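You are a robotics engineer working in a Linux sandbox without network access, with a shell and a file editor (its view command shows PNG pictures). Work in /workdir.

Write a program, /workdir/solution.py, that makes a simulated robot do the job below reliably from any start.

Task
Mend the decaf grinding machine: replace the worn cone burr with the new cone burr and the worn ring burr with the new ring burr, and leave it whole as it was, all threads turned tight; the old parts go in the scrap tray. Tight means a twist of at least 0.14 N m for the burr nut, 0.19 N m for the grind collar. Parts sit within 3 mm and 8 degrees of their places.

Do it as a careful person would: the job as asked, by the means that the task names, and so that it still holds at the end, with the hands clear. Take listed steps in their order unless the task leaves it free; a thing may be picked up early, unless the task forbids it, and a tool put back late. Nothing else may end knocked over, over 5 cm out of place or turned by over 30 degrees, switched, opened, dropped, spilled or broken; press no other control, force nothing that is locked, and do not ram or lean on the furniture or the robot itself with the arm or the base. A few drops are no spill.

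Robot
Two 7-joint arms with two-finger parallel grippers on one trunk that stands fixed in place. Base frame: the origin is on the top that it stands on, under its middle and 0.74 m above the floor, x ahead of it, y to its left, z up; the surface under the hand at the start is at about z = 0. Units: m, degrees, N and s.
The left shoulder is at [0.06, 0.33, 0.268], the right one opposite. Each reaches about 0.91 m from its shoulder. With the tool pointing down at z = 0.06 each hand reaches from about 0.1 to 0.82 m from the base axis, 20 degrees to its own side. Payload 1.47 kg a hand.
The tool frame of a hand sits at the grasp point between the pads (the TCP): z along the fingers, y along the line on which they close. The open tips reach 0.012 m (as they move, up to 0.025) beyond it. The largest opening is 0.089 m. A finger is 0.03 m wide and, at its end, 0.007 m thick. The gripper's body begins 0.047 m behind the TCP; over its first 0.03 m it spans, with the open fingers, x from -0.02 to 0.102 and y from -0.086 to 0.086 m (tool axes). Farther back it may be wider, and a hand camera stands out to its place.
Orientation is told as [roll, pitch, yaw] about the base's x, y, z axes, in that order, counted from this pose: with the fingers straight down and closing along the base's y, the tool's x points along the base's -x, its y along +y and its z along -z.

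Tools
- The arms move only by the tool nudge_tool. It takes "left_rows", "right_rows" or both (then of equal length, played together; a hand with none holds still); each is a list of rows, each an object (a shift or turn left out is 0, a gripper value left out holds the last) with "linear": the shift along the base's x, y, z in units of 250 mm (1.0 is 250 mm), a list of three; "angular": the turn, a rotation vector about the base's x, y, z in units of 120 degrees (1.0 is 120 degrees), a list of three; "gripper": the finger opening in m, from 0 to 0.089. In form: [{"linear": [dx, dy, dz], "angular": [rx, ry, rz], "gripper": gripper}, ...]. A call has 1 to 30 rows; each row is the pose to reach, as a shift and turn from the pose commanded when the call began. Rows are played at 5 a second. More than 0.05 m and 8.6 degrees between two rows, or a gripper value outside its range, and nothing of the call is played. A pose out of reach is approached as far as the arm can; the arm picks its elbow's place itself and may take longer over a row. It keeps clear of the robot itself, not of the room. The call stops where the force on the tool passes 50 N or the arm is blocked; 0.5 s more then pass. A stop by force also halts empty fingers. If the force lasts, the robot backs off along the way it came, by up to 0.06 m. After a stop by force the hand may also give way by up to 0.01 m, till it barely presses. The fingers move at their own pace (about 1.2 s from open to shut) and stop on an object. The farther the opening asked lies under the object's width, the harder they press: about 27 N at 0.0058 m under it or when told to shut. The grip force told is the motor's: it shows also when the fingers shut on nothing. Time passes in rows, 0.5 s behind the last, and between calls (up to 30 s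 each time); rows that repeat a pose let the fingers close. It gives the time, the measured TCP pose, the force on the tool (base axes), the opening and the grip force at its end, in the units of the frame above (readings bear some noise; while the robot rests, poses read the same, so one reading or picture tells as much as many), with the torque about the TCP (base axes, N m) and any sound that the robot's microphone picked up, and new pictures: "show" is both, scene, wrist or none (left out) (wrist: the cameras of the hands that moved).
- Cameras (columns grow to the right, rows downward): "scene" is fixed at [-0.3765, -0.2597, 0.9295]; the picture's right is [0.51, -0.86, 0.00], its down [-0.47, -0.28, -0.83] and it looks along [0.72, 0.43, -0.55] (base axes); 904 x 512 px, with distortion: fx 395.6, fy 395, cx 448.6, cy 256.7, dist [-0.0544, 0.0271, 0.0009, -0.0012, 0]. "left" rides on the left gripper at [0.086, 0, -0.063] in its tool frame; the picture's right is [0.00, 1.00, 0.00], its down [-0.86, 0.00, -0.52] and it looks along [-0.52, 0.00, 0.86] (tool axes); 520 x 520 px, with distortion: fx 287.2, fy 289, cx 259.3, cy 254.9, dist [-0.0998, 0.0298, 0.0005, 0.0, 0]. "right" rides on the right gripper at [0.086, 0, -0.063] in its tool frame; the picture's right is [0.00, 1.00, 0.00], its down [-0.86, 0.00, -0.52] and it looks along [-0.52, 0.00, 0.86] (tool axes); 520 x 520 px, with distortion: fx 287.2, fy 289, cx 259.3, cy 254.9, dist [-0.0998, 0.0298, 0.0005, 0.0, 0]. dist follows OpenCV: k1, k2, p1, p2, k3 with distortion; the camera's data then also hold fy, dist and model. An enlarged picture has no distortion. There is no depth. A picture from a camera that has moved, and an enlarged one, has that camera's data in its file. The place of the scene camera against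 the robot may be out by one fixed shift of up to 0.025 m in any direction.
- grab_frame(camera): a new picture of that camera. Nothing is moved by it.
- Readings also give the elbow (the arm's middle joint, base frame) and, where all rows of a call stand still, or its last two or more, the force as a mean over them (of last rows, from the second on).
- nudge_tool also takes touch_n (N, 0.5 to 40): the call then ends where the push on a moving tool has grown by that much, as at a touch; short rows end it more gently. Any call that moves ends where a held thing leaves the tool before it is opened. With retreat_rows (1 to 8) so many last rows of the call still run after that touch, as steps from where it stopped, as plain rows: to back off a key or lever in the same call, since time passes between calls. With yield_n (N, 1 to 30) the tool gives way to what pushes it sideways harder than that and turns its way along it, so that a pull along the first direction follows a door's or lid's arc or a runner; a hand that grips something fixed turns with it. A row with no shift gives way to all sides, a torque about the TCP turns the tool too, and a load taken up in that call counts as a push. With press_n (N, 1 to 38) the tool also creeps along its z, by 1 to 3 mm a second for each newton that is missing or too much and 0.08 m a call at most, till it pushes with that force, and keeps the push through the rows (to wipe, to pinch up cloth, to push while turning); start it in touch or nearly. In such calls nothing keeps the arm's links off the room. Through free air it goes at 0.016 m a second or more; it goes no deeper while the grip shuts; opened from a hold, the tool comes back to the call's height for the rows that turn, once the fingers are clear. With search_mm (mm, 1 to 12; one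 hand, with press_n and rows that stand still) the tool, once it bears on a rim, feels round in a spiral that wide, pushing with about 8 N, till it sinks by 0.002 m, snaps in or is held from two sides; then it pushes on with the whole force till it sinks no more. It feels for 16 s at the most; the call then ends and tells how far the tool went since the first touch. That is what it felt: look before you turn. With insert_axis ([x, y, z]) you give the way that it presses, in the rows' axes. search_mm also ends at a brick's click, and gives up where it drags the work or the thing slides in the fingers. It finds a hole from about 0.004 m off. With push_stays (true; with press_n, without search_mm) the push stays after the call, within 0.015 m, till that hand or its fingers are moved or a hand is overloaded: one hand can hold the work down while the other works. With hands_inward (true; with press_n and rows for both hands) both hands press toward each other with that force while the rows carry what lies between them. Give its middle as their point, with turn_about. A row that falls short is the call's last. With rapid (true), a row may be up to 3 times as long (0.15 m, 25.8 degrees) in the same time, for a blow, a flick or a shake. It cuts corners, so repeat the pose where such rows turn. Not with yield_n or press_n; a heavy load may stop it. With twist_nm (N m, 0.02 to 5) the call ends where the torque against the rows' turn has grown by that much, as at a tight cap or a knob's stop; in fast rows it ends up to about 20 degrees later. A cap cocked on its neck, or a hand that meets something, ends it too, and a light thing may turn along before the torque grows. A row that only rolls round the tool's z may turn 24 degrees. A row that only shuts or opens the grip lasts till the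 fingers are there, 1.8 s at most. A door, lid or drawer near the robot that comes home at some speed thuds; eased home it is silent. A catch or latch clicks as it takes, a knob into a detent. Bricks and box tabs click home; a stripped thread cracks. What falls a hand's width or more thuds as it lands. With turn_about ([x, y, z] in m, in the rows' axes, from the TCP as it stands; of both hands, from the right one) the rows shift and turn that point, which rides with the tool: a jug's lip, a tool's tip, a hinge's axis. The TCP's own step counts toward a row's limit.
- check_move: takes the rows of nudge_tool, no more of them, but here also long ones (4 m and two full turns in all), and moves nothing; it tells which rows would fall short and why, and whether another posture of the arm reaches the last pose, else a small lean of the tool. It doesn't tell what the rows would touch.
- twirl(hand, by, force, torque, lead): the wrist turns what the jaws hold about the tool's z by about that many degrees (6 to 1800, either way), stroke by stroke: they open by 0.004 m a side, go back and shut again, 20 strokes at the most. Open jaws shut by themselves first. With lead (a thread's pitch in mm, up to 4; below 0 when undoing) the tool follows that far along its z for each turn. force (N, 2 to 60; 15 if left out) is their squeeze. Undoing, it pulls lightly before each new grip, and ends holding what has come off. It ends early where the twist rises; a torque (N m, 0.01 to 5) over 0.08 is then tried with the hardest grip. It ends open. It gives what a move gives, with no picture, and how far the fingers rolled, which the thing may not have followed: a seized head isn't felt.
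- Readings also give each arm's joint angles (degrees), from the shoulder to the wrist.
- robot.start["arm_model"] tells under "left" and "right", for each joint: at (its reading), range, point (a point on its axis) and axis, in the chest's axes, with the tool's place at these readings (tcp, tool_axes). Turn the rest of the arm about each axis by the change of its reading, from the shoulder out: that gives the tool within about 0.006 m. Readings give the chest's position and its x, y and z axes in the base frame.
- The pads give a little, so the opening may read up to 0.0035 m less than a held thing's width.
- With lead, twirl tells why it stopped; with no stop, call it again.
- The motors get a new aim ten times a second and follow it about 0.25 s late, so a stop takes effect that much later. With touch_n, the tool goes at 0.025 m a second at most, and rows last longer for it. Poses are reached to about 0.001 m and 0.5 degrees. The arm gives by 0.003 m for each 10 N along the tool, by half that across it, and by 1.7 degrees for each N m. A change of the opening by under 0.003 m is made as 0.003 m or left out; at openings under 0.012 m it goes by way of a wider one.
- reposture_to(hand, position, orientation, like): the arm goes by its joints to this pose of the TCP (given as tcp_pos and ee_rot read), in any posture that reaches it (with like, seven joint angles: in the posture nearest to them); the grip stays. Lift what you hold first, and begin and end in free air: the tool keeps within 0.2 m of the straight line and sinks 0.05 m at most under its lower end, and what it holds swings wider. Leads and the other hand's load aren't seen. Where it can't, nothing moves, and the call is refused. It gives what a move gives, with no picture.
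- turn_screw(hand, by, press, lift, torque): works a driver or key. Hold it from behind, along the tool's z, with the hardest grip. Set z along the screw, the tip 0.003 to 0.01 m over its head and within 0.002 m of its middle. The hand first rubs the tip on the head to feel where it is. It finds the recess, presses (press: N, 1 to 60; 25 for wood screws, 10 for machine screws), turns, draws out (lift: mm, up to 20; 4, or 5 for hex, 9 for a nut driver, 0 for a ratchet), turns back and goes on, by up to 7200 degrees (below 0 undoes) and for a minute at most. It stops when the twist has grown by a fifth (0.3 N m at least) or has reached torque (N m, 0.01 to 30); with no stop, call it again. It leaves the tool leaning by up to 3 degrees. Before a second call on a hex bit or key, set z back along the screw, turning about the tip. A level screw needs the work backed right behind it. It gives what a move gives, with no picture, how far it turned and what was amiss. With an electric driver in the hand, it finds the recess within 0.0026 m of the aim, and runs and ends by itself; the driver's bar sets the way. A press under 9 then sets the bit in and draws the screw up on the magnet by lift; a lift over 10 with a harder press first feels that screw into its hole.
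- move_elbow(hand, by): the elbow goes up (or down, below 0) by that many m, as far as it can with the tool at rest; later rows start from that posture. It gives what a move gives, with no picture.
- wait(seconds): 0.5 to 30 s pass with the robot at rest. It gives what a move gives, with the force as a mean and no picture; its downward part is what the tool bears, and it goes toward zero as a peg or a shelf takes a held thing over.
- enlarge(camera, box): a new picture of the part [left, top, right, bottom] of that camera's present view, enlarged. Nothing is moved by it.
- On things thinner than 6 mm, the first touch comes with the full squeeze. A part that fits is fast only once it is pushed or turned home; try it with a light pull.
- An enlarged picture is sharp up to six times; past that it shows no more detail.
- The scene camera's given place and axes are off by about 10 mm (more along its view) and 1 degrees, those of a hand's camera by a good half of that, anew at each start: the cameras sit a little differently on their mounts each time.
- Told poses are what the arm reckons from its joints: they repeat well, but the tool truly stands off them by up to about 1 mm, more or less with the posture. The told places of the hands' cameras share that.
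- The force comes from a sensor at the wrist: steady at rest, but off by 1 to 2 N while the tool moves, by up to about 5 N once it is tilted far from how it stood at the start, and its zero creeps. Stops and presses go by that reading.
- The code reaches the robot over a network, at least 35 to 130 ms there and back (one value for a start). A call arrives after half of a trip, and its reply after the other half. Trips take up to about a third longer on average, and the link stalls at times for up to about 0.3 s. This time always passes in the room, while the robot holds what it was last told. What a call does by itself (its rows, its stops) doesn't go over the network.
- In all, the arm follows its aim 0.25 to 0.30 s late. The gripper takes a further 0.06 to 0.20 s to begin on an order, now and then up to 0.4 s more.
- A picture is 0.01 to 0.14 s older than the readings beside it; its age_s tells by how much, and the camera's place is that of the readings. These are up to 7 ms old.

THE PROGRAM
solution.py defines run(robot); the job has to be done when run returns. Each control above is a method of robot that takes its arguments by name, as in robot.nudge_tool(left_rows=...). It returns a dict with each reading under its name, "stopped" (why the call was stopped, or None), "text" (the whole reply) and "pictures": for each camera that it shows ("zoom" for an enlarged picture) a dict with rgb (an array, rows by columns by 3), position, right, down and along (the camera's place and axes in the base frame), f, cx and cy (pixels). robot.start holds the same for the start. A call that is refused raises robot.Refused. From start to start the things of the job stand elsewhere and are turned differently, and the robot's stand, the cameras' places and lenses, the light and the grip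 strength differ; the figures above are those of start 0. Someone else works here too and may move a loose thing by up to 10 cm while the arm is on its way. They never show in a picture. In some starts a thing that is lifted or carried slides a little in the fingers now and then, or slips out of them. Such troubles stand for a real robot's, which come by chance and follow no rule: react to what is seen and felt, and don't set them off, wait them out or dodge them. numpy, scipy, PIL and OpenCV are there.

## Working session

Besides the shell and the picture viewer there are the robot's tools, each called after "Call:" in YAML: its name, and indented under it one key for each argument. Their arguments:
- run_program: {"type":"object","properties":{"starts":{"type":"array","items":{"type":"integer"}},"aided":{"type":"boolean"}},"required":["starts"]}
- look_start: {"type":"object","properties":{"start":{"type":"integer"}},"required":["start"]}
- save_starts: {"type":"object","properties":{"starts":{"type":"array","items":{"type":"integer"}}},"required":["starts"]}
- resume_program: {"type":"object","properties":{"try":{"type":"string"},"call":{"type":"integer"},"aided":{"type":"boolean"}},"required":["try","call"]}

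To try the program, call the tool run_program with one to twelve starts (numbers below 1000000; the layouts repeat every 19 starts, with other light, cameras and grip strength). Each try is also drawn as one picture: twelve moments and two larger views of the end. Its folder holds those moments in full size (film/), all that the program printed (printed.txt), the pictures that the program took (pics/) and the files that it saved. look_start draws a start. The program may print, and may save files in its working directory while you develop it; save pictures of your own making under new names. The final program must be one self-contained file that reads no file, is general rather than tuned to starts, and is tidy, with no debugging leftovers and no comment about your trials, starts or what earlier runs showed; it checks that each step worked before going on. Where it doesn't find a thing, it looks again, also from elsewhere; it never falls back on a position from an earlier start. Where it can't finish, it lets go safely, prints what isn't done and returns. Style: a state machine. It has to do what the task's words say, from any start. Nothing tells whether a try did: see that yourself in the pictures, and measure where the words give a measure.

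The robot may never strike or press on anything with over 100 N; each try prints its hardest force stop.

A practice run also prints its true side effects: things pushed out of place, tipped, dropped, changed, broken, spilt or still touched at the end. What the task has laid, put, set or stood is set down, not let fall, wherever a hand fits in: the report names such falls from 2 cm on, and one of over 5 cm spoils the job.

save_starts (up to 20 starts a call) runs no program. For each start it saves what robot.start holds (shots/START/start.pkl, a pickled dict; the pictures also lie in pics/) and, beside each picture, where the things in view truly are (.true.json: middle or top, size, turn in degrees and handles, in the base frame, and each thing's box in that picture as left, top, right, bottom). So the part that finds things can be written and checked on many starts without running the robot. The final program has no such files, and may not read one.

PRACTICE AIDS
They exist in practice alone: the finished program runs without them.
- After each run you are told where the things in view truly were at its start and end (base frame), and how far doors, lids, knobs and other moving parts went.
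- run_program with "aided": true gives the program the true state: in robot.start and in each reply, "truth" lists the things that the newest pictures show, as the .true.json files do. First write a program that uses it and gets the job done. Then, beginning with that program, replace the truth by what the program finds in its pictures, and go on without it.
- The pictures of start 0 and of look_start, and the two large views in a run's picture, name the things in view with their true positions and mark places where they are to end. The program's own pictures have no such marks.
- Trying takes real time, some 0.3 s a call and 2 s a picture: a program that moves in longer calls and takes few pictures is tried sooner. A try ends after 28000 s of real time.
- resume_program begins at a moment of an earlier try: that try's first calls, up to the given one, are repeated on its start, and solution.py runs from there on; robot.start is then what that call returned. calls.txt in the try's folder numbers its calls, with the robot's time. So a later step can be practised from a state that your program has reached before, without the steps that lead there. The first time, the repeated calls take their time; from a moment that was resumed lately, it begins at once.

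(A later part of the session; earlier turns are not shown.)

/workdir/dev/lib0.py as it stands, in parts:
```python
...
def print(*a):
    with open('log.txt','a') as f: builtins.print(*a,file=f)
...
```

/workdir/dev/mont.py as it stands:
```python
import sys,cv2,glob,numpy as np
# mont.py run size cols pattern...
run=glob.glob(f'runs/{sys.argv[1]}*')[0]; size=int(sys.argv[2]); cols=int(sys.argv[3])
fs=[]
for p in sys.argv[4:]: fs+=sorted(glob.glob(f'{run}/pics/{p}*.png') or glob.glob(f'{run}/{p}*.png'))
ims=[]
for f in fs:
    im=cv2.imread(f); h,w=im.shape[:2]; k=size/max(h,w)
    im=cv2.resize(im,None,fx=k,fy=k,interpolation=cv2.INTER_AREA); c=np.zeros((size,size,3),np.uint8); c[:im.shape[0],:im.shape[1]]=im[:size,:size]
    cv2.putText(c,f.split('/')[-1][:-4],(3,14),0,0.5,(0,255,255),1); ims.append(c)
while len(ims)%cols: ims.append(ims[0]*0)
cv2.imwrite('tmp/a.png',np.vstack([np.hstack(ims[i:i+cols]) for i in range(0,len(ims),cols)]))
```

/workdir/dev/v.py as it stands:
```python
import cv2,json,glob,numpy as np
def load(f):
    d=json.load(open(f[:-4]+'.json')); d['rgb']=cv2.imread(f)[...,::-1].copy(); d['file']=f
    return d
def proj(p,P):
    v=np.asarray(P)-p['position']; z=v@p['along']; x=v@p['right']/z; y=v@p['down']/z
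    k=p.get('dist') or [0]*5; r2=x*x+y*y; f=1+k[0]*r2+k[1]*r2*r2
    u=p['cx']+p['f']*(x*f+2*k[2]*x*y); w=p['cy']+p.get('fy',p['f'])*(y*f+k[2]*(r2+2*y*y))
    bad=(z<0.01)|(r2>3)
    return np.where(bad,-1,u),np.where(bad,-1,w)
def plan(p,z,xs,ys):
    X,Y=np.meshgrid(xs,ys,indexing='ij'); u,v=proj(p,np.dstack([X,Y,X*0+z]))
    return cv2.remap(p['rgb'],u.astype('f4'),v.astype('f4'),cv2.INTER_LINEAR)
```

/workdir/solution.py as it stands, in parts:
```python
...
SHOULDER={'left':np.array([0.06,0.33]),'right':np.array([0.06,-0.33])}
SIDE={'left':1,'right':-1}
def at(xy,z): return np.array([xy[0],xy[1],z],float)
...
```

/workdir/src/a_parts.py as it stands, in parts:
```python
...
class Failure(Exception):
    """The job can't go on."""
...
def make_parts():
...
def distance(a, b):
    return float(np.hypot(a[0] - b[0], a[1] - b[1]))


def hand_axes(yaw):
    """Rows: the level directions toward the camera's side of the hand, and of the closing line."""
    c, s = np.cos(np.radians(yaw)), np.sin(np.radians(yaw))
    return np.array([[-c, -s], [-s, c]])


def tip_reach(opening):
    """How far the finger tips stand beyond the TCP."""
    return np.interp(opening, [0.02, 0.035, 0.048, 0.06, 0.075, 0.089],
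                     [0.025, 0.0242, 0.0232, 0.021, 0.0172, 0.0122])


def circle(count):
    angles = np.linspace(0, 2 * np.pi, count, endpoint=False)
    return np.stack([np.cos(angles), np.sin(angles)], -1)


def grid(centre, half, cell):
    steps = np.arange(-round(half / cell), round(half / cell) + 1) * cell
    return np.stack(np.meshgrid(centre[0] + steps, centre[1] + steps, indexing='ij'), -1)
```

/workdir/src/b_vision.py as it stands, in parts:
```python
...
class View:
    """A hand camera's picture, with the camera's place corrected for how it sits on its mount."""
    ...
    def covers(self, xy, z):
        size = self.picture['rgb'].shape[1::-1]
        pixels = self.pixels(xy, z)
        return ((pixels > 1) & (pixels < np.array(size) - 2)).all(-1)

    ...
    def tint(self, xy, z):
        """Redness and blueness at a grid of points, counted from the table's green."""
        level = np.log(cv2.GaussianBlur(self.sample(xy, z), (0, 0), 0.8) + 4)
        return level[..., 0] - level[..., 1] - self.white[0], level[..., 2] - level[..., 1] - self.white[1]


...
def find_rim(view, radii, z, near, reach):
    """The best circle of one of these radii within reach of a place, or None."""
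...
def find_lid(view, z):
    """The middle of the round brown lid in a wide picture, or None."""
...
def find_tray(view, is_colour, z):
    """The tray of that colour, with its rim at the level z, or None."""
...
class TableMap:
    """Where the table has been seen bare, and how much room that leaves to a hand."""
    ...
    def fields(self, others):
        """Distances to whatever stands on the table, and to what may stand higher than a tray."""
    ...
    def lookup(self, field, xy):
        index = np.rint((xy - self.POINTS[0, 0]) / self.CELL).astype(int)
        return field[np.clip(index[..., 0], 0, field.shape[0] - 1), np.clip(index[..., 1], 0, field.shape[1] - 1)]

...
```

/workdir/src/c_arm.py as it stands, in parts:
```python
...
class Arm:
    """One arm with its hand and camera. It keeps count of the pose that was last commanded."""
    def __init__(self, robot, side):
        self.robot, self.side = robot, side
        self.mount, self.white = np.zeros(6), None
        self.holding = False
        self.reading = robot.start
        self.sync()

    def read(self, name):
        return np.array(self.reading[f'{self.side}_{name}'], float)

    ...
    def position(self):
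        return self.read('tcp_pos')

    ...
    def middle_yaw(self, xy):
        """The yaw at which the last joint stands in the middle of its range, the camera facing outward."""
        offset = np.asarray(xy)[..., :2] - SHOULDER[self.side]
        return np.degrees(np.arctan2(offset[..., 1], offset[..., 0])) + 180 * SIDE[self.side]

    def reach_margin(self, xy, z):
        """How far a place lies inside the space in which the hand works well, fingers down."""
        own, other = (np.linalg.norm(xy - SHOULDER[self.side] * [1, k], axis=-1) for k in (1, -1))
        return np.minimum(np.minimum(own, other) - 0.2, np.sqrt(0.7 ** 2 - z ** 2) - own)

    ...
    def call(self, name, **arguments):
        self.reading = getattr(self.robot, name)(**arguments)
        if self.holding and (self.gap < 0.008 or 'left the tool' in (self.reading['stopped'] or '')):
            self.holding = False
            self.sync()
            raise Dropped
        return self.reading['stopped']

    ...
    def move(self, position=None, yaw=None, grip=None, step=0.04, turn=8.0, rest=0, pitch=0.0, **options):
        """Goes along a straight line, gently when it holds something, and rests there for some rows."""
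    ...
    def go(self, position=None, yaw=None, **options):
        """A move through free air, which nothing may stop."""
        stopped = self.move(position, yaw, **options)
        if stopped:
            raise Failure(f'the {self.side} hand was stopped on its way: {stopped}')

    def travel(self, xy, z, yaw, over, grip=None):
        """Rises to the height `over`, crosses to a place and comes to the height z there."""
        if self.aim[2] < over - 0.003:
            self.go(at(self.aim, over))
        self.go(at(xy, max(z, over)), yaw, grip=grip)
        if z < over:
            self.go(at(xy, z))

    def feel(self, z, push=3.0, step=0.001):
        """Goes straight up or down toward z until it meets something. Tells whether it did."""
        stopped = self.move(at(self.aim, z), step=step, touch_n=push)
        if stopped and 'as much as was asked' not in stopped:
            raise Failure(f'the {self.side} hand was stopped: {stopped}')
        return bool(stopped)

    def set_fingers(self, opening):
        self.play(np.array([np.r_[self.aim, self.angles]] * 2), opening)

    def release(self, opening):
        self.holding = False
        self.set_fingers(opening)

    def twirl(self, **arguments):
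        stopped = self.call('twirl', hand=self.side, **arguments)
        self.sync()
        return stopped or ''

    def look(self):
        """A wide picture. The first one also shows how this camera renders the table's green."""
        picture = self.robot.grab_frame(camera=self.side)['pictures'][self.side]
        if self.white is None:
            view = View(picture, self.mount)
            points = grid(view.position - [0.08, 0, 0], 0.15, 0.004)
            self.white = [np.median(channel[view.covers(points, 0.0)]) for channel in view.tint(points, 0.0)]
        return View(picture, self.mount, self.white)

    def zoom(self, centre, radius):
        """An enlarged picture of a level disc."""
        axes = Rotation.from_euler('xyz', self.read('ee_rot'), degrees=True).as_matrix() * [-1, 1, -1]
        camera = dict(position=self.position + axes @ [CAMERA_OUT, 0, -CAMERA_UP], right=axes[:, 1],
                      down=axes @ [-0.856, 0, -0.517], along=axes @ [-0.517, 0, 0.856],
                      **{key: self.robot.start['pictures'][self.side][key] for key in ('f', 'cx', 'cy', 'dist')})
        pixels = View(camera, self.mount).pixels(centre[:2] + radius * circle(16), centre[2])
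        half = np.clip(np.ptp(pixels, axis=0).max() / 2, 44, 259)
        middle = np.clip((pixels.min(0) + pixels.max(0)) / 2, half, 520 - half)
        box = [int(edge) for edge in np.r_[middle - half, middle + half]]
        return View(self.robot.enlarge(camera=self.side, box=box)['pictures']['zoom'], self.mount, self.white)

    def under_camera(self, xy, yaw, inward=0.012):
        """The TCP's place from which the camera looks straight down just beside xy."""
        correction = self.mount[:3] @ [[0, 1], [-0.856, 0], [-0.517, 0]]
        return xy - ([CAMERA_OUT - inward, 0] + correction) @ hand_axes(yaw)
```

```bash
cd /workdir; python3 - <<'E'
s=open('src/c_arm.py').read()
s=s.replace("self.mount, self.white = np.zeros(6), None","self.mount, self.white, self.lens = np.zeros(6), None, None")
s=s.replace("""            view = View(picture, self.mount)
""","""            self.lens = {key: picture[key] for key in ('f', 'cx', 'cy', 'dist')}
            view = View(picture, self.mount)
""")
s=s.replace("""along=axes @ [-0.517, 0, 0.856],
                      **{key: self.robot.start['pictures'][self.side][key] for key in ('f', 'cx', 'cy', 'dist')})""","along=axes @ [-0.517, 0, 0.856], **self.lens)")
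open('src/c_arm.py','w').write(s)
E
cat > src/d_job.py <<'E'
# ------------------------------------------------------------------------------ the job

class Job:
    """The state machine. Each state is a method that gives the next state, or None at the end."""

    def __init__(self, robot):
        self.robot = robot
        self.arms = {side: Arm(robot, side) for side in SIDE}
        self.parts = make_parts()
        self.map = TableMap()
        self.steps = list(STEPS)
        self.axis = None                    # of the machine's shaft
        self.arm = self.part = self.goal = None
        self.trouble = None

    def run(self):
        state = self.survey
        while state:
            try:
                state = state()
            except Dropped:
                state = self.recover
            except (Failure, self.robot.Refused) as error:
                state = None if self.trouble else self.give_up
                self.trouble = self.trouble or str(error)

    # -------------------------------------------------------------------------- places

    @property
    def clear_z(self):
        """The height at which the hand may cross the table."""
        return 0.31 if self.parts['hopper'].place == 'machine' else TRAVEL_Z

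    def stand_by(self, arm):
        arm.travel([0.26, 0.52 * SIDE[arm.side]], 0.42, 180 * SIDE[arm.side], self.clear_z)

    def other_parts(self):
        return [part for part in self.parts.values()
                if part is not self.part and part.place in ('loose', 'scrap')]

    def choose_yaw(self, xy, z):
        """A yaw at which the hand has room at that place, and can also look down on it."""
        arm = self.arm
        _, low = self.map.fields(self.other_parts())
        middle = arm.middle_yaw(xy)

        def score(yaw):
            room = 1.0 if z > 0.15 else self.map.room(low, self.map.BODY, xy, yaw)
            return (min(room, 0.02) + 0.3 * min(arm.reach_margin(arm.under_camera(xy, yaw), TRAVEL_Z), 0.02)
                    - 1e-5 * abs(yaw - arm.yaw))
        return max(middle + np.arange(-135, 136, 15), key=score)

    def choose_parking(self):
        """A bare place on the table, and a yaw, that leave room for the fingers and the hand."""
        arm, table = self.arm, self.map
        floor, low = table.fields(self.other_parts())
        places = table.POINTS[::2, ::2].reshape(-1, 2)
        places = places[(table.lookup(floor, places) > self.part.radius + 0.015)
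                        & (arm.reach_margin(places, TRAVEL_Z) > 0.01)]
        best = (-1.0, None, None)
        for yaw in SIDE[arm.side] * np.arange(0, 450, 15.0):
            room = np.minimum.reduce([table.room(low, table.BODY, places, yaw),
                                      table.room(floor, table.FINGERS, places, yaw),
                                      table.lookup(floor, places) - self.part.radius - 0.015,
                                      arm.reach_margin(arm.under_camera(places, yaw), TRAVEL_Z) + 0.02])
            score = np.minimum(room, 0.025) + 0.01 * room
            score[np.abs(yaw - arm.middle_yaw(places)) > 135] = -1.0
            if len(places) and score.max() > best[0]:
                best = (score.max(), places[score.argmax()], yaw)
        if best[0] < 0:
            raise Failure(f'no room on the table for the {self.part.name}')
        return best[1:]

    # -------------------------------------------------------------------------- looking

    def look_down(self, xy, z, yaw, radius):
        """An enlarged picture of a place from straight above it, as near as there is room for."""
        arm = self.arm
        place, height = arm.under_camera(xy, yaw), max(self.clear_z, z + 0.1)
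        if z < 0.1 and not arm.holding and arm.reach_margin(place, 0.0) > 0.03:
            _, low = self.map.fields(self.other_parts())
            if self.map.room(low, self.map.BODY, place, yaw) > 0.005:
                height = z + 0.11
        arm.travel(place, height, yaw, self.clear_z)
        return arm.zoom(at(xy, z), radius)

    def calibrate(self, arm):
        """Finds how the hand's camera sits on its mount, from views of the lid all round."""
        hopper = self.parts['hopper']
        radius, z = hopper.rims[0][0], hopper.seat + hopper.rims[0][1]
        sightings = []
        for turn, high, aside in ((-110, 1, 0), (-110, 0, 0), (-40, 0, 0.02), (-20, 1, -0.035),
                                  (20, 1, 0.035), (40, 0, -0.02), (110, 0, 0), (110, 1, 0)):
            yaw = arm.middle_yaw(self.axis) + turn
            place = arm.under_camera(self.axis, yaw, 0.02) + aside * hand_axes(yaw)[1]
            ceiling = np.sqrt(0.7 ** 2 - distance(place, SHOULDER[arm.side]) ** 2)
            arm.move(at(place, np.clip(ceiling, 0.32, 0.46 if high else 0.32)), yaw, rest=1)
            view = arm.zoom(at(self.axis, z), 0.046)
            rim = find_rim(view, radius * np.arange(0.9, 1.12, 0.02), z, self.axis, 0.022)
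            if rim and rim.quality > 0.55:
                sightings.append((view.picture, rim))
                arm.mount, self.axis, misses = solve_mount(sightings, z, radius)
        return len(sightings) >= 6 and max(misses) < 0.0008

    def sight_machine(self, yaw):
        view = self.look_down(self.axis, 0.231 if self.parts['hopper'].place == 'machine' else 0.165, yaw, 0.04)

    def sight_part(self, yaw):
        part = self.part
        radius, z = part.rims[0][0], part.foot + part.rims[0][1]
        view = self.look_down(part.xy, z, yaw, part.radius + 0.012)
        rim = find_rim(view, [radius], z, part.xy, 0.008)
        if rim and rim.quality > 0.6:
            part.xy = rim.xy
        return rim

    def sight_held(self):
        part = self.part
        self.arm.zoom(self.arm.position + [0, 0, part.height - part.hold - 0.005], part.radius + 0.018)

    # -------------------------------------------------------------------------- states

    def survey(self):
        """Finds the grinder and the trays, calibrates both cameras and maps the bare table."""
        pictures = {}
        for arm in self.arms.values():
            self.stand_by(arm)
            pictures[arm] = [arm.look().picture]
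        hopper = self.parts['hopper']
        for arm in self.arms.values():
            side = SIDE[arm.side]
            for k, place in enumerate(([0.28, 0.17 * side], [0.26, -0.02 * side], [0.2, 0.3 * side])):
                if k and self.axis is not None:
                    break
                arm.go(at(place, 0.48), 180 * side)
                view = arm.look()
                pictures[arm].append(view.picture)
                if self.axis is None:
                    self.axis = find_lid(view, hopper.seat + hopper.rims[0][1])
            if self.axis is None or not self.calibrate(arm):
                raise Failure('the grinder was not found')
            pictures[arm].append(arm.look().picture)
            self.stand_by(arm)
        for arm, taken in pictures.items():
            for picture in taken:
                view = View(picture, arm.mount, arm.white)
                self.map.add(view)
                for name, is_colour, z in (('scrap', is_red, 0.024), ('spares', is_blue, 0.014)):
                    tray = find_tray(view, is_colour, z)
                    if tray and name not in self.map.trays:
                        self.map.trays[name] = tray
        for name in ('new ring burr', 'new cone burr'):
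            self.parts[name].xy = np.array(TRUTH[name]['centre'][:2])
        return self.next_step

    def next_step(self):
        if not self.steps:
            return self.finish
        name, side, self.goal = self.steps[0]
        if self.arm and self.arm.side != side:
            self.stand_by(self.arm)
        self.part, self.arm = self.parts[name], self.arms[side]
        return self.grasp

    def step_done(self):
        self.steps.pop(0)
        return self.next_step

    def grasp(self):
        """Looks at the part from above, comes down round it and shuts the fingers."""
        arm, part = self.arm, self.part
        fitted = part.place == 'machine'
        z = part.hold + (part.seat if fitted else part.foot)
        yaw = self.choose_yaw(self.axis if fitted else part.xy, z)
        self.sight_machine(yaw) if fitted else self.sight_part(yaw)
        xy = self.axis if fitted else part.xy
        arm.go(at(xy, arm.aim[2]), grip=part.opening)
        arm.go(at(xy, z - part.hold + part.height + tip_reach(part.opening) + 0.008), rest=1)
        if arm.feel(z, push=4, step=0.004):
            raise Failure('met something')
        arm.set_fingers(0.0)
        if abs(arm.gap - part.width) > 0.004:
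            raise Failure('wrong width')
        self.sight_held()
        return self.unscrew if fitted and part.pitch else self.lift

    def unscrew(self):
        arm, part = self.arm, self.part
        for _ in range(8):
            stopped = arm.twirl(by=-720, force=30, lead=-part.pitch)
            if 'come off' in stopped:
                return self.lift
            if stopped:
                raise Failure(stopped)
        raise Failure('does not come off')

    def lift(self):
        arm, part = self.arm, self.part
        arm.holding = True
        if arm.feel(arm.aim[2] + 0.006, push=5):
            raise Failure('stuck')
        if arm.feel(arm.aim[2] + 0.03, push=5, step=0.004):
            raise Failure('stuck')
        part.place = 'hand'
        arm.go(at(arm.aim, TRAVEL_Z))
        self.sight_held()
        return self.insert if self.goal == 'machine' else self.set_down

    def set_down(self):
        arm, part = self.arm, self.part
        if self.goal == 'scrap':
            tray = self.map.trays['scrap']
            xy, foot = tray.xy + tray.along * (0.025 if part.radius > 0.02 else -0.038), TRAY_FLOOR
            yaw = self.choose_yaw(xy, 0.04)
        else:
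            (xy, yaw), foot = self.choose_parking(), 0.0
        arm.travel(xy, foot + part.hold + 0.03, yaw, TRAVEL_Z)
        self.sight_held()
        touched = arm.feel(foot + part.hold + 0.004, step=0.003) or arm.feel(foot + part.hold - 0.008, push=2)
        arm.release(part.width + 0.014)
        part.place, part.xy, part.foot = self.goal, arm.position[:2], foot
        arm.go(at(arm.aim, TRAVEL_Z))
        return self.step_done

    def insert(self):
        arm, part = self.arm, self.part
        yaw = arm.middle_yaw(self.axis) + 120 if part.pitch else self.choose_yaw(self.axis, 0.2)
        self.sight_machine(yaw)
        self.sight_held()
        arm.go(at(self.axis, arm.aim[2]))
        target = part.start or part.seat
        for offset in [(0, 0)] + list(0.0012 * circle(6)):
            arm.go(at(self.axis + offset, part.entry + part.hold + 0.004), rest=2)
            arm.feel(target + part.hold - 0.004)
            if arm.position[2] - part.hold < target + 0.0015:
                break
            arm.go(at(arm.aim, part.entry + part.hold + 0.004))
        else:
            raise Failure('does not go in')
        if part.pitch:
            return self.screw
        arm.release(part.opening)
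        part.place = 'machine'
        return self.confirm

    def screw(self):
        arm, part = self.arm, self.part
        arm.move(yaw=arm.yaw - 240, turn=12, press_n=4)
        arm.holding = False
        part.place = 'machine'
        for _ in range(6):
            stopped = arm.twirl(by=720, force=30, lead=part.pitch, torque=part.tight + 0.07)
            if stopped:
                break
        arm.go(at(self.axis, part.seat + part.hold), arm.middle_yaw(self.axis))
        arm.set_fingers(0.0)
        arm.move(yaw=arm.yaw - 15, turn=0.5, twist_nm=part.tight + 0.04)
        arm.call('wait', seconds=0.5)
        arm.release(part.opening)
        return self.confirm

    def confirm(self):
        arm, part = self.arm, self.part
        z = part.seat + part.height + tip_reach(part.probe)
        arm.go(at(self.axis, z + 0.008))
        arm.set_fingers(part.probe)
        arm.feel(z - 0.004, push=3)
        arm.go(at(arm.aim, self.clear_z), grip=part.opening)
        return self.step_done

    def recover(self):
        raise Failure(f'the {self.part.name} was dropped')

    def finish(self):
        for arm in self.arms.values():
            self.stand_by(arm)
        print('done')

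    def give_up(self):
        print('not done:', self.trouble)
        self.arm and self.arm.look()


def run(robot):
    Job(robot).run()
E
cat > dev/probe.py <<'E'


# ---- development wrapper
import builtins, pickle, traceback, time
TRUTH = {}
def log(*a):
    with open('log.txt', 'a') as f: builtins.print(*a, file=f)
def mm(v): return ','.join('%.1f' % (1000 * x) for x in np.ravel(v))
class Spy:
    def __init__(s, robot):
        s._r = robot; s.start = robot.start; s.Refused = robot.Refused; s.n = 0; s.t = 0; s.note(robot.start)
    def note(s, r):
        for t in (r.get('truth') or []): TRUTH[t['name']] = t
    def __getattr__(s, name):
        def f(**kw):
            s.n += 1
            r = getattr(s._r, name)(**kw); s.note(r)
            h = kw.get('hand') or kw.get('camera') or ('left' if 'left_rows' in kw else 'right' if 'right_rows' in kw else (JOB.arm.side if JOB.arm else 'left'))
            if 'time_s' not in r:
                log(f'  #{s.n} {name} {h[0]}'); return r
            s.t = r['time_s']
            std = ('time_s', 'left_', 'right_', 'chest', 'stops so far', 'head pan', 'stopped:')
            extra = [l[:130] for l in r['text'].split('\n') if not l.startswith(std) and 'joints allow' not in l and l != r['stopped']]
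            opts = {k: v for k, v in kw.items() if not k.endswith('_rows') and k != 'hand'}
            g = lambda k: ','.join(str(x) for x in r[f'{h}_{k}'])
            st = (r['stopped'] or '').replace('the force on the tool changed by as much as was asked', 'TOUCH').split('; the commanded')[0][:90]
            log(f"  #{s.n} {s.t:.0f}s {'mv' if name == 'nudge_tool' else name} {h[0]} {opts or ''} p={mm(r[h + '_tcp_pos'])} r={g('ee_rot')} F={g('ft_force')} Tz={r[h + '_wrist_torque'][2]} g={r[h + '_finger_gap'] * 1000:.1f}", st, *extra)
            return r
        return f
def watch(owner, name, show):
    get, put = (owner.__getitem__, owner.__setitem__) if isinstance(owner, dict) else (lambda k: getattr(owner, k), lambda k, v: setattr(owner, k, v))
    try: old = get(name)
    except (KeyError, AttributeError): return
    def new(*a, **k):
        out = old(*a, **k)
        try: log('   *', name, show(out, *a))
        except Exception as e: log('   *', name, 'ERR', e)
        return out
    new.__name__ = name; put(name, new)
def true_of(name):
    t = TRUTH.get(name)
    return f"[true {mm(t['centre'])} tilt {t.get('tilt')}]" if t else ''
def show_rim(r): return 'None' if r is None else f'{mm(r.xy)} r={r.radius * 1000:.2f} q={r.quality:.2f}'
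G = globals()
watch(Job, 'calibrate', lambda o, j, arm: f"{o} {arm.side} t={mm(arm.mount[:3])} w={np.round(np.degrees(arm.mount[3:]), 2)} axis={mm(j.axis)} {true_of('hopper lid')} miss={mm(LAST.get('miss', []))}")
LAST = {}
_sm = solve_mount
def solve_mount(*a):
    o = _sm(*a); LAST['miss'] = o[2]; return o
watch(G, 'find_rim', lambda o, *a: show_rim(o))
watch(Job, 'choose_parking', lambda o, j: f'{mm(o[0])} yaw {o[1]}')
watch(Job, 'sight_machine', lambda o, j, *a: f"{o} axis={mm(j.axis)} {true_of(j.part.name if j.part else '')}")
watch(Job, 'sight_part', lambda o, j, *a: f"{mm(j.part.xy)} {true_of(j.part.name.replace('hopper', 'dose hopper'))}")
def show_held(o, j, *a):
    t = TRUTH.get(j.part.name.replace('hopper', 'dose hopper')); s = ''
    if t:
        d = np.array(t['centre']) - j.arm.position; s = f"true x,y={mm(hand_axes(j.arm.yaw) @ d[:2])} hold={(j.arm.position[2] - t['foot_top_z'][0]) * 1000:.1f} tilt={t.get('tilt')}"
    return f"{j.part.name} {o} {s}"
watch(Job, 'sight_held', show_held)
def wrap_state(name):
    old = getattr(Job, name, None)
    if not old: return
    def new(j):
        log(f"== {name} {j.part.name if j.part else ''} (after call {j.robot.n}, {j.robot.t:.0f}s)")
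        if name in SNAP:
            keep = j.robot; j.robot = None
            for a in j.arms.values(): a.robot = None; a.reading = {k: v for k, v in a.reading.items() if k != 'pictures'}
            plain = lambda o: o.__dict__
            try:
                import io, zlib
                class P(pickle.Pickler):
                    def persistent_id(s, o): return o.__name__ if isinstance(o, type) and G.get(o.__name__) is o and o.__module__ == Job.__module__ else None
                b = io.BytesIO(); P(b, 2).dump(j); open(f'snap_{keep.n:03d}_{name}.z', 'wb').write(zlib.compress(b.getvalue()))
            except Exception as e: log('snap failed', e)
            j.robot = keep
            for a in j.arms.values(): a.robot = keep
        try: return old(j)
        except Exception as e:
            log('!!', type(e).__name__, e)
            if not isinstance(e, (Failure, Dropped)): log(traceback.format_exc())
            raise
    new.__name__ = name; setattr(Job, name, new)
SNAP = ('grasp', 'insert', 'recover', 'screw', 'search', 'set_down', 'unscrew')
for _n in ('survey', 'grasp', 'unscrew', 'lift', 'set_down', 'insert', 'screw', 'confirm', 'recover', 'search', 'finish', 'give_up', 'tighten', 'stand_up', 'inspect'): wrap_state(_n)
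RESUME = None
def run(robot):
    global JOB
    spy = Spy(robot)
    if RESUME:
        import base64, io, zlib
        class U(pickle.Unpickler):
            def persistent_load(s, k): return G[k]
        JOB = U(io.BytesIO(zlib.decompress(base64.b64decode(RESUME[2])))).load(); JOB.robot = spy; spy.n = RESUME[0]
        for a in JOB.arms.values(): a.robot = spy
        JOB.survey = G['EXPERIMENT'](JOB) if 'EXPERIMENT' in G else getattr(JOB, RESUME[1])
    else:
        JOB = Job(spy)
    JOB.run()
E
cat > dev/mk.py <<'E'
import sys,glob,base64,os
os.chdir('/workdir')
src=''.join(open(f).read() for f in sorted(glob.glob('src/*.py')))
if sys.argv[1:]!=['final']:
    src+=open('dev/probe.py').read()
    for a in sys.argv[1:]:
        if a.endswith('.z'):
            _,n,st=os.path.basename(a)[:-2].split('_',2)
            src+=f"\nRESUME=({int(n)},{st!r},{base64.b64encode(open(a,'rb').read()).decode()!r})\n"
        else: src+='\n'+open(a).read()
open('solution.py','w').write(src); compile(src,'s','exec'); print('lines',src.count('\n'))
E
python3 dev/mk.py; python3 - <<'E'
import sys; sys.path[:0]=['/workdir','/workdir/dev']
from solution import *
from v import load
import glob,time
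for run in sorted(glob.glob('runs/019*')):
    out=[]
    for f in sorted(f for f in glob.glob(run+'/pics/*t.png') if '000_' not in f)[:2]:
        p=load(f); v=View(p,np.zeros(6)); pts=grid(v.position-[0.08,0,0],0.15,0.004); w=[np.median(c[v.covers(pts,0)]) for c in v.tint(pts,0)]
        v=View(p,np.zeros(6),w); t=time.time()
        out+=[find_lid(v,0.231)]+[(lambda t:t and t.xy)(find_tray(v,c,z)) for c,z in ((is_red,0.024),(is_blue,0.014))]
    print(run[-7:],*[None if o is None else np.round(o,3) for o in out],'%.1f'%(time.time()-t))
E
```

```text
lines 852
start10 [ 0.233 -0.097] [ 0.253 -0.378] None None None [0.254 0.326] 0.1
start11 None [ 0.306 -0.284] None [0.161 0.118] None [0.313 0.357] 0.1
start12 None [ 0.307 -0.22 ] None [0.293 0.233] None [0.286 0.42 ] 0.1
start13 [ 0.173 -0.047] [ 0.305 -0.309] None [ 0.177 -0.044] None [0.299 0.364] 0.1
start14 [0.208 0.014] [ 0.243 -0.326] None [0.214 0.023] None [0.254 0.326] 0.1
_start7 None [ 0.251 -0.375] None [0.288 0.087] None [0.254 0.324] 0.1
```

Call:
run_program:
  starts: [3,7,13]
  aided: true

```text
start 3: the program ran to its end; ended at 19 s after 12 calls; force stops 0; side effects: none; picture: runs/021_start3/film.png
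truly, at the start (base frame, m): decaf grinder middle [0.212, 0.159, 0.087], turned -96.0 degrees; new cone burr middle [0.301, 0.408, 0.018], turned -90.0 degrees; new ring burr middle [0.301, 0.34, 0.017], turned -90.0 degrees; dose hopper middle [0.234, 0.157, 0.197], turned -96.0 degrees; hopper lid middle [0.234, 0.157, 0.233], turned -96.0 degrees; catch cup middle [0.168, 0.163, 0.042], turned -96.0 degrees; grind collar middle [0.234, 0.157, 0.161], turned -96.0 degrees; burr scrap tray top [0.304, -0.335, 0.006], turned -95.0 degrees; burr change leaflet middle [0.564, -0.177, 0.293], turned -95.0 degrees; orange t-shirt middle [0.313, 0.604, 0.036], its own corners (two of the hem, then the upper outer ends) [[0.258, 0.522, 0.006], [0.249, 0.688, 0.013], [0.286, 0.655, 0.015], [0.309, 0.573, 0.005]], the middle of its top edge [0.322, 0.664, 0.009], 19% lying open; laundry basket middle [0.306, 0.598, 0.023], turned -90.0 degrees; spares tray middle [0.301, 0.37, 0.008], turned -90.0 degrees
truly, at the end (base frame, m): decaf grinder middle [0.212, 0.159, 0.087], turned -96.0 degrees; new cone burr middle [0.301, 0.408, 0.018], turned -90.0 degrees; new ring burr middle [0.301, 0.34, 0.017], turned -90.0 degrees; dose hopper middle [0.234, 0.157, 0.197], turned -96.0 degrees; hopper lid middle [0.234, 0.157, 0.233], turned -96.0 degrees; catch cup middle [0.168, 0.163, 0.042], turned -96.0 degrees; grind collar middle [0.234, 0.157, 0.161], turned -96.0 degrees; burr scrap tray top [0.304, -0.335, 0.006], turned -95.0 degrees; red napkin middle [0.264, -0.533, 0.018], its own corners [[0.197, -0.449, 0.005], [0.176, -0.61, 0.005], [0.356, -0.593, 0.005], [0.324, -0.449, 0.005]], 33% lying open; linen basket middle [0.266, -0.535, 0.018], turned -90.0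 degrees
not done: the grinder was not found

start 7: the program ran to its end; ended at 19 s after 12 calls; force stops 0; side effects: none; picture: runs/021_start7/film.png
truly, at the start (base frame, m): decaf grinder middle [0.264, 0.095, 0.087], turned -106.0 degrees; new cone burr middle [0.251, 0.358, 0.018], turned -90.0 degrees; new ring burr middle [0.251, 0.29, 0.017], turned -90.0 degrees; dose hopper middle [0.285, 0.089, 0.197], turned -106.0 degrees; hopper lid middle [0.285, 0.089, 0.233], turned -106.0 degrees; catch cup middle [0.222, 0.107, 0.042], turned -106.0 degrees; grind collar middle [0.285, 0.089, 0.161], turned -106.0 degrees; burr scrap tray top [0.254, -0.374, 0.006], turned -98.0 degrees; burr change leaflet middle [0.543, -0.126, 0.293], turned -90.0 degrees; cupping bowl middle [0.73, 0.065, 0.191], turned -90.0 degrees
truly, at the end (base frame, m): decaf grinder middle [0.264, 0.095, 0.087], turned -106.0 degrees; new cone burr middle [0.251, 0.358, 0.018], turned -90.0 degrees; new ring burr middle [0.251, 0.29, 0.017], turned -90.0 degrees; dose hopper middle [0.285, 0.089, 0.197], turned -106.0 degrees; hopper lid middle [0.285, 0.089, 0.233], turned -106.0 degrees; catch cup middle [0.222, 0.107, 0.042], turned -106.0 degrees; grind collar middle [0.285, 0.089, 0.161], turned -106.0 degrees; burr scrap tray top [0.254, -0.374, 0.006], turned -98.0 degrees; red napkin middle [0.214, -0.583, 0.018], its own corners [[0.147, -0.5, 0.005], [0.126, -0.66, 0.005], [0.306, -0.644, 0.005], [0.274, -0.499, 0.005]], 33% lying open; linen basket middle [0.216, -0.585, 0.018], turned -90.0 degrees; scrap tray middle [0.254, -0.374, 0.013], turned -98.0 degrees
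not done: the grinder was not found

start 13: the program ran to its end; ended at 19 s after 12 calls; force stops 0; side effects: none; picture: runs/021_start13/film.png
truly, at the start (base frame, m): decaf grinder middle [0.149, -0.046, 0.087], turned -95.0 degrees; new cone burr middle [0.301, 0.408, 0.018], turned -90.0 degrees; new ring burr middle [0.301, 0.34, 0.017], turned -90.0 degrees; dose hopper middle [0.171, -0.048, 0.197], turned -95.0 degrees; hopper lid middle [0.171, -0.048, 0.233], turned -95.0 degrees; catch cup middle [0.105, -0.042, 0.042], turned -95.0 degrees; grind collar middle [0.171, -0.048, 0.161], turned -95.0 degrees; burr scrap tray top [0.301, -0.31, 0.006], turned -90.0 degrees; burr change leaflet middle [0.553, -0.123, 0.293], turned -89.0 degrees
truly, at the end (base frame, m): decaf grinder middle [0.149, -0.046, 0.087], turned -95.0 degrees; new cone burr middle [0.301, 0.408, 0.018], turned -90.0 degrees; new ring burr middle [0.301, 0.34, 0.017], turned -90.0 degrees; dose hopper middle [0.171, -0.048, 0.197], turned -95.0 degrees; hopper lid middle [0.171, -0.048, 0.233], turned -95.0 degrees; catch cup middle [0.105, -0.042, 0.042], turned -95.0 degrees; grind collar middle [0.171, -0.048, 0.161], turned -95.0 degrees; burr scrap tray top [0.301, -0.31, 0.006], turned -90.0 degrees; red napkin middle [0.264, -0.533, 0.018], its own corners [[0.197, -0.449, 0.005], [0.176, -0.61, 0.005], [0.356, -0.593, 0.005], [0.324, -0.449, 0.005]], 33% lying open; linen basket middle [0.266, -0.535, 0.018], turned -90.0 degrees
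not done: the grinder was not found
```

```bash
cd /workdir; cut -c1-200 runs/021_start13/log.txt; cat runs/021_start13/calls.txt | head -5;  python3 dev/mont.py 021_start13 300 4 0*t
```

```text
== survey  (after call 0, 0s)
  #1 5s mv l  p=262.2,499.8,418.1 r=0.1,0.0,172.3 F=-0.1,0.1,0.2 Tz=0.01 g=88.8 
  #2 6s mv l  p=260.2,520.5,420.2 r=-0.1,-0.1,180.0 F=0.0,0.2,0.1 Tz=0.0 g=88.8 
  #3 grab_frame l
  #4 11s mv r  p=261.8,-508.0,421.9 r=-0.1,0.0,-172.2 F=0.0,0.4,-0.2 Tz=0.01 g=88.8 
  #5 12s mv r  p=259.9,-520.1,420.0 r=-0.1,0.0,-179.9 F=-0.1,0.2,0.1 Tz=0.0 g=88.8 
  #6 grab_frame r
  #7 14s mv l  p=279.9,169.0,480.5 r=0.0,-0.1,180.0 F=-0.1,0.2,0.0 Tz=0.01 g=88.8 
  #8 grab_frame l
  #9 16s mv l  p=259.7,-20.2,480.3 r=0.0,-0.1,180.0 F=-0.2,0.0,0.1 Tz=0.01 g=88.8 
  #10 grab_frame l
  #11 19s mv l  p=200.9,299.6,480.6 r=0.0,-0.1,180.0 F=0.1,-0.3,0.3 Tz=0.01 g=88.8 
  #12 grab_frame l
!! Failure the grinder was not found
== give_up  (after call 12, 19s)
1 5.0 s nudge_tool
2 5.8 s nudge_tool
3 5.8 s grab_frame
4 10.8 s nudge_tool
5 11.6 s nudge_tool
```

View /workdir/tmp/a.png

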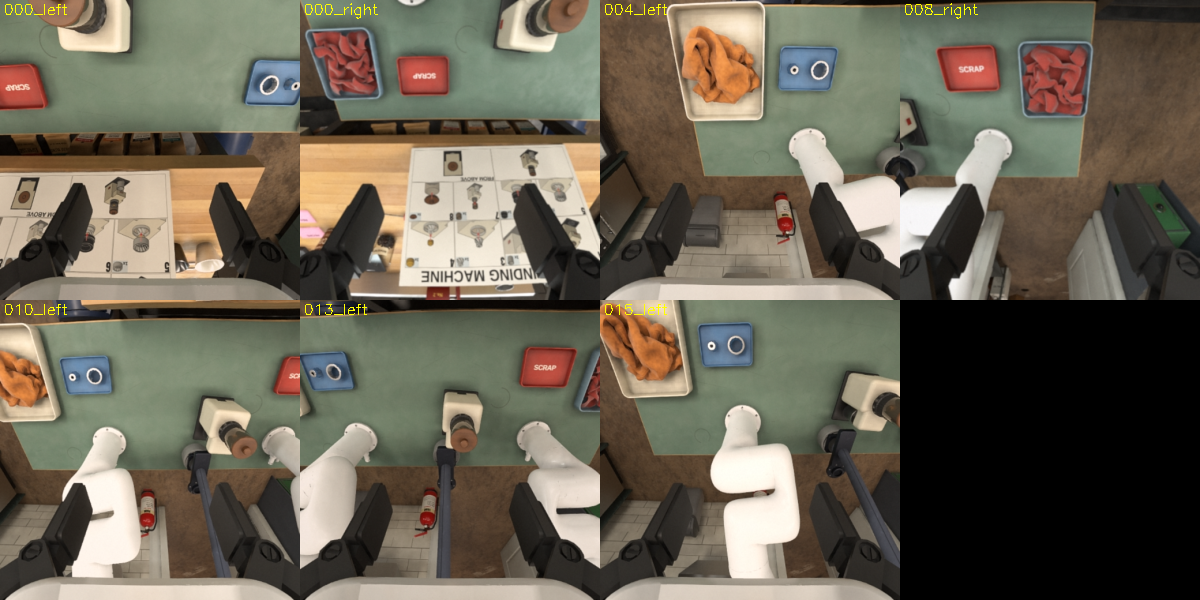

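```bash
cd /workdir; python3 - <<'E'
s=open('src/c_arm.py').read()
s=s.replace("""            points = grid(view.position - [0.08, 0, 0], 0.15, 0.004)
            self.white = [np.median(channel[view.covers(points, 0.0)]) for channel in view.tint(points, 0.0)]
""","""            red, blue = view.tint(TableMap.POINTS, 0.0)
            green = view.covers(TableMap.POINTS, 0.0) & (red + blue < -0.12) & (np.abs(red - blue) < 0.25)
            self.white = np.median(red[green]), np.median(blue[green])
""")
open('src/c_arm.py','w').write(s)
E
python3 dev/mk.py; python3 - <<'E'
import sys; sys.path[:0]=['/workdir','/workdir/dev']
from solution import *
from v import load
import glob,time
for run in sorted(glob.glob('runs/021*')):
    out=[]
    for f in sorted(f for f in glob.glob(run+'/pics/*t.png') if '000_' not in f)[:3]:
        p=load(f); view=View(p,np.zeros(6)); red, blue = view.tint(TableMap.POINTS, 0.0)
        green = view.covers(TableMap.POINTS, 0.0) & (red + blue < -0.12) & (np.abs(red - blue) < 0.25)
        w=np.median(red[green]), np.median(blue[green]); out+=[w,find_lid(View(p,np.zeros(6),w),0.231)]
    print(run[-7:],*[None if o is None else np.round(o,3) for o in out])
E
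```

```text
lines 853
start13 [-0.093 -0.181] None [-0.139 -0.146] None [-0.093 -0.189] [ 0.177 -0.045]
_start3 [-0.13  -0.189] None [-0.13 -0.2 ] None [-0.122 -0.191] [0.228 0.159]
_start7 [-0.14  -0.105] None [-0.155 -0.116] None [-0.133 -0.111] [0.288 0.089]
```

Call:
run_program:
  starts: [3,7,13]
  aided: true

```text
start 3: the program ran to its end; ended at 1112 s after 307 calls; force stops 0; side effects: none; picture: runs/022_start3/film.png
truly, at the start (base frame, m): decaf grinder middle [0.212, 0.159, 0.087], turned -96.0 degrees; new cone burr middle [0.301, 0.408, 0.018], turned -90.0 degrees; new ring burr middle [0.301, 0.34, 0.017], turned -90.0 degrees; dose hopper middle [0.234, 0.157, 0.197], turned -96.0 degrees; hopper lid middle [0.234, 0.157, 0.233], turned -96.0 degrees; catch cup middle [0.168, 0.163, 0.042], turned -96.0 degrees; grind collar middle [0.234, 0.157, 0.161], turned -96.0 degrees; burr scrap tray top [0.304, -0.335, 0.006], turned -95.0 degrees; burr change leaflet middle [0.564, -0.177, 0.293], turned -95.0 degrees; orange t-shirt middle [0.313, 0.604, 0.036], its own corners (two of the hem, then the upper outer ends) [[0.258, 0.522, 0.006], [0.249, 0.688, 0.013], [0.286, 0.655, 0.015], [0.309, 0.573, 0.005]], the middle of its top edge [0.322, 0.664, 0.009], 19% lying open; laundry basket middle [0.306, 0.598, 0.023], turned -90.0 degrees; spares tray middle [0.301, 0.37, 0.008], turned -90.0 degrees
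truly, at the end (base frame, m): decaf grinder middle [0.212, 0.157, 0.087], turned -89.0 degrees; new ring burr middle [0.234, 0.157, 0.151], turned -93.0 degrees; dose hopper middle [0.234, 0.156, 0.197], turned -172.0 degrees; hopper lid middle [0.234, 0.156, 0.233], turned -172.0 degrees; catch cup middle [0.167, 0.159, 0.042], turned -91.0 degrees; burr nut middle [0.234, 0.157, 0.172], turned 24.0 degrees; grind collar middle [0.234, 0.157, 0.161], turned -103.0 degrees; worn cone burr middle [0.302, -0.373, 0.018], turned -32.0 degrees; worn ring burr middle [0.307, -0.309, 0.017], turned -35.0 degrees; burr scrap tray top [0.304, -0.335, 0.006], turned -95.0 degrees; orange t-shirt middle [0.313, 0.604, 0.036], its own corners (two of the hem, then the upper outer ends) [[0.258, 0.522, 0.006], [0.249, 0.688, 0.013], [0.286, 0.655, 0.015], [0.309, 0.573, 0.005]], the middle of its top edge [0.322, 0.664, 0.009], 19% lying open; red napkin middle [0.264, -0.533, 0.018], its own corners [[0.197, -0.449, 0.005], [0.176, -0.61, 0.005], [0.356, -0.593, 0.005], [0.324, -0.449, 0.005]], 33% lying open; linen basket middle [0.266, -0.535, 0.018], turned -90.0 degrees; laundry basket middle [0.306, 0.598, 0.023], turned -90.0 degrees; spares tray middle [0.301, 0.37, 0.008], turned -90.0 degrees
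done

start 7: the program ran to its end; ended at 243 s after 79 calls; force stops 0; side effects: burr collar is still touched; picture: runs/022_start7/film.png
truly, at the start (base frame, m): decaf grinder middle [0.264, 0.095, 0.087], turned -106.0 degrees; new cone burr middle [0.251, 0.358, 0.018], turned -90.0 degrees; new ring burr middle [0.251, 0.29, 0.017], turned -90.0 degrees; dose hopper middle [0.285, 0.089, 0.197], turned -106.0 degrees; hopper lid middle [0.285, 0.089, 0.233], turned -106.0 degrees; catch cup middle [0.222, 0.107, 0.042], turned -106.0 degrees; grind collar middle [0.285, 0.089, 0.161], turned -106.0 degrees; burr scrap tray top [0.254, -0.374, 0.006], turned -98.0 degrees; burr change leaflet middle [0.543, -0.126, 0.293], turned -90.0 degrees; cupping bowl middle [0.73, 0.065, 0.191], turned -90.0 degrees
truly, at the end (base frame, m): decaf grinder middle [0.264, 0.095, 0.087], turned -106.0 degrees; new cone burr middle [0.251, 0.358, 0.018], turned -90.0 degrees; new ring burr middle [0.251, 0.29, 0.017], turned -90.0 degrees; dose hopper middle [0.215, -0.128, 0.03], turned 57.0 degrees; hopper lid middle [0.215, -0.128, 0.066], turned 57.0 degrees; catch cup middle [0.222, 0.107, 0.042], turned -106.0 degrees; burr nut middle [0.285, 0.089, 0.172], turned -106.0 degrees; grind collar middle [0.062, 0.119, 0.238], turned 73.0 degrees; worn cone burr middle [0.285, 0.089, 0.152], turned -106.0 degrees; worn ring burr middle [0.285, 0.089, 0.151], turned -106.0 degrees; burr scrap tray top [0.254, -0.374, 0.006], turned -98.0 degrees; spares tray middle [0.251, 0.32, 0.008], turned -90.0 degrees; orange t-shirt middle [0.263, 0.554, 0.036], its own corners (two of the hem, then the upper outer ends) [[0.208, 0.472, 0.006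], [0.2, 0.638, 0.013], [0.237, 0.605, 0.015], [0.259, 0.523, 0.005]], the middle of its top edge [0.272, 0.614, 0.009], 19% lying open; laundry basket middle [0.256, 0.548, 0.023], turned -90.0 degrees
not done: the right hand was stopped on its way: out of reach

start 13: the program ran to its end; ended at 84 s after 61 calls; force stops 0; side effects: burr lid is still touched; picture: runs/022_start13/film.png
truly, at the start (base frame, m): decaf grinder middle [0.149, -0.046, 0.087], turned -95.0 degrees; new cone burr middle [0.301, 0.408, 0.018], turned -90.0 degrees; new ring burr middle [0.301, 0.34, 0.017], turned -90.0 degrees; dose hopper middle [0.171, -0.048, 0.197], turned -95.0 degrees; hopper lid middle [0.171, -0.048, 0.233], turned -95.0 degrees; catch cup middle [0.105, -0.042, 0.042], turned -95.0 degrees; grind collar middle [0.171, -0.048, 0.161], turned -95.0 degrees; burr scrap tray top [0.301, -0.31, 0.006], turned -90.0 degrees; burr change leaflet middle [0.553, -0.123, 0.293], turned -89.0 degrees
truly, at the end (base frame, m): decaf grinder middle [0.149, -0.046, 0.087], turned -95.0 degrees; new cone burr middle [0.301, 0.408, 0.018], turned -90.0 degrees; new ring burr middle [0.301, 0.34, 0.017], turned -90.0 degrees; dose hopper middle [0.171, -0.047, 0.197], turned -93.0 degrees; hopper lid middle [0.17, -0.047, 0.233], turned -92.0 degrees; catch cup middle [0.105, -0.042, 0.042], turned -95.0 degrees; grind collar middle [0.171, -0.048, 0.161], turned -95.0 degrees; burr scrap tray top [0.301, -0.31, 0.006], turned -90.0 degrees; burr change leaflet middle [0.553, -0.123, 0.293], turned -89.0 degrees; scrap tray middle [0.301, -0.31, 0.013], turned -90.0 degrees; orange t-shirt middle [0.313, 0.604, 0.036], its own corners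 (two of the hem, then the upper outer ends) [[0.258, 0.522, 0.006], [0.249, 0.688, 0.013], [0.286, 0.655, 0.015], [0.309, 0.573, 0.005]], the middle of its top edge [0.322, 0.664, 0.009], 19% lying open; laundry basket middle [0.306, 0.598, 0.023], turned -90.0 degrees; spares tray middle [0.301, 0.37, 0.008], turned -90.0 degrees
not done: the hopper was dropped
```

```bash
cd /workdir; tail -22 runs/022_start13/log.txt | cut -c1-220; echo; grep -n '\* calib\|choose_parking' runs/022_start*/log.txt | cut -c1-230; tail -8 runs/022_start7/log.txt | cut -c1-260
```

```text
  #50 enlarge r
   * sight_machine None axis=170.8,-47.7 
  #51 71s mv r  p=170.5,-47.6,330.8 r=0.1,-0.2,173.7 F=-0.2,0.0,0.1 Tz=0.01 g=84.0 
  #52 72s mv r  p=170.3,-48.1,267.3 r=0.1,0.0,173.7 F=-0.1,-0.3,0.0 Tz=0.0 g=84.0 
  #53 76s mv r {'touch_n': 4} p=170.8,-47.8,205.5 r=0.1,0.0,173.7 F=-0.2,0.1,0.0 Tz=0.0 g=84.0 
  #54 77s mv r  p=170.8,-47.9,205.6 r=0.1,0.0,173.7 F=-0.1,-0.3,0.7 Tz=0.01 g=60.0 
  #55 enlarge r
   * sight_held hopper None true x,y=0.2,0.1 hold=38.6 tilt=0
== lift hopper (after call 55, 77s)
  #56 80s mv r {'touch_n': 5} p=170.4,-47.8,211.4 r=0.1,0.0,173.7 F=-0.1,0.1,-0.4 Tz=0.0 g=60.0 
  #57 82s mv r {'touch_n': 5} p=170.2,-48.0,241.6 r=0.1,0.0,173.7 F=0.0,0.1,-0.7 Tz=-0.01 g=60.0 
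  #58 83s mv r  p=170.3,-47.7,250.1 r=0.1,0.0,173.7 F=-0.8,-0.6,2.2 Tz=-0.03 g=59.5 
  #59 enlarge r
   * sight_held hopper None true x,y=0.7,0.2 hold=83.1 tilt=0
== set_down hopper (after call 59, 83s)
   * choose_parking 264.0,128.0 yaw -90.0
  #60 84s mv r  p=172.0,-45.4,257.0 r=0.2,0.1,174.9 F=-0.5,-0.7,5.2 Tz=0.01 g=24.7 stopped in row 2 (right hand): the held thing left the tool
!! Dropped 
== recover hopper (after call 60, 84s)
!! Failure the hopper was dropped
== give_up hopper (after call 60, 84s)
  #61 grab_frame r

runs/022_start13/log.txt:35:   * calibrate True left t=1.4,-1.9,-9.0 w=[-0.44 -0.88  0.48] axis=171.5,-47.4 [true 171.0,-48.0,233.0 tilt 0] miss=0.2,0.1,0.1,0.1,0.1,0.1,0.1,0.2
runs/022_start13/log.txt:64:   * calibrate True right t=0.8,1.3,2.9 w=[ 0.08 -0.02  0.12] axis=170.8,-47.7 [true 171.0,-48.0,233.0 tilt 0] miss=0.2,0.1,0.2,0.1,0.1,0.1,0.1,0.1
runs/022_start13/log.txt:85:   * choose_parking 264.0,128.0 yaw -90.0
runs/022_start3/log.txt:34:   * calibrate True left t=3.1,-6.1,5.4 w=[ 0.17 -0.36  0.15] axis=233.3,157.7 [true 234.0,157.0,233.0 tilt 0] miss=0.2,0.1,0.2,0.2,0.1,0.3,0.2,0.1
runs/022_start3/log.txt:63:   * calibrate True right t=1.3,-0.6,-0.7 w=[-0.35  0.29 -0.07] axis=234.7,157.0 [true 234.0,157.0,233.0 tilt 0] miss=0.2,0.3,0.2,0.2,0.2,0.1,0.2,0.2
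runs/022_start3/log.txt:84:   * choose_parking 192.0,-88.0 yaw -225.0
runs/022_start3/log.txt:114:   * choose_parking 296.0,-152.0 yaw -180.0
runs/022_start3/log.txt:169:   * choose_parking 288.0,-24.0 yaw -180.0
runs/022_start7/log.txt:34:   * calibrate True left t=1.6,-2.7,11.4 w=[-0.07  0.17 -0.64] axis=286.4,89.9 [true 285.0,89.0,233.0 tilt 0] miss=0.2,0.1,0.1,0.1,0.1,0.2,0.2,0.2
runs/022_start7/log.txt:63:   * calibrate True right t=-3.4,2.9,-13.5 w=[ 0.04  0.12 -0.78] axis=285.6,88.4 [true 285.0,89.0,233.0 tilt 0] miss=0.1,0.2,0.1,0.2,0.1,0.2,0.1,0.2
runs/022_start7/log.txt:83:   * choose_parking 216.0,-128.0 yaw -15.0
runs/022_start7/log.txt:112:   * choose_parking -120.0,144.0 yaw -45.0
  #77 enlarge r
   * sight_held grind collar None true x,y=-0.2,-0.1 hold=29.5 tilt=1
== set_down grind collar (after call 77, 240s)
   * choose_parking -120.0,144.0 yaw -45.0
  #78 243s mv r  p=61.5,118.9,249.1 r=-0.2,0.2,-6.3 F=0.0,0.1,-1.6 Tz=0.0 g=61.6  right hand out of reach, approached as far as the arm can: row 11 (row 11: the arm would meet the other arm; short by 0.014 m and 
!! Failure the right hand was stopped on its way: out of reach
== give_up grind collar (after call 78, 243s)
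  #79 grab_frame r
```

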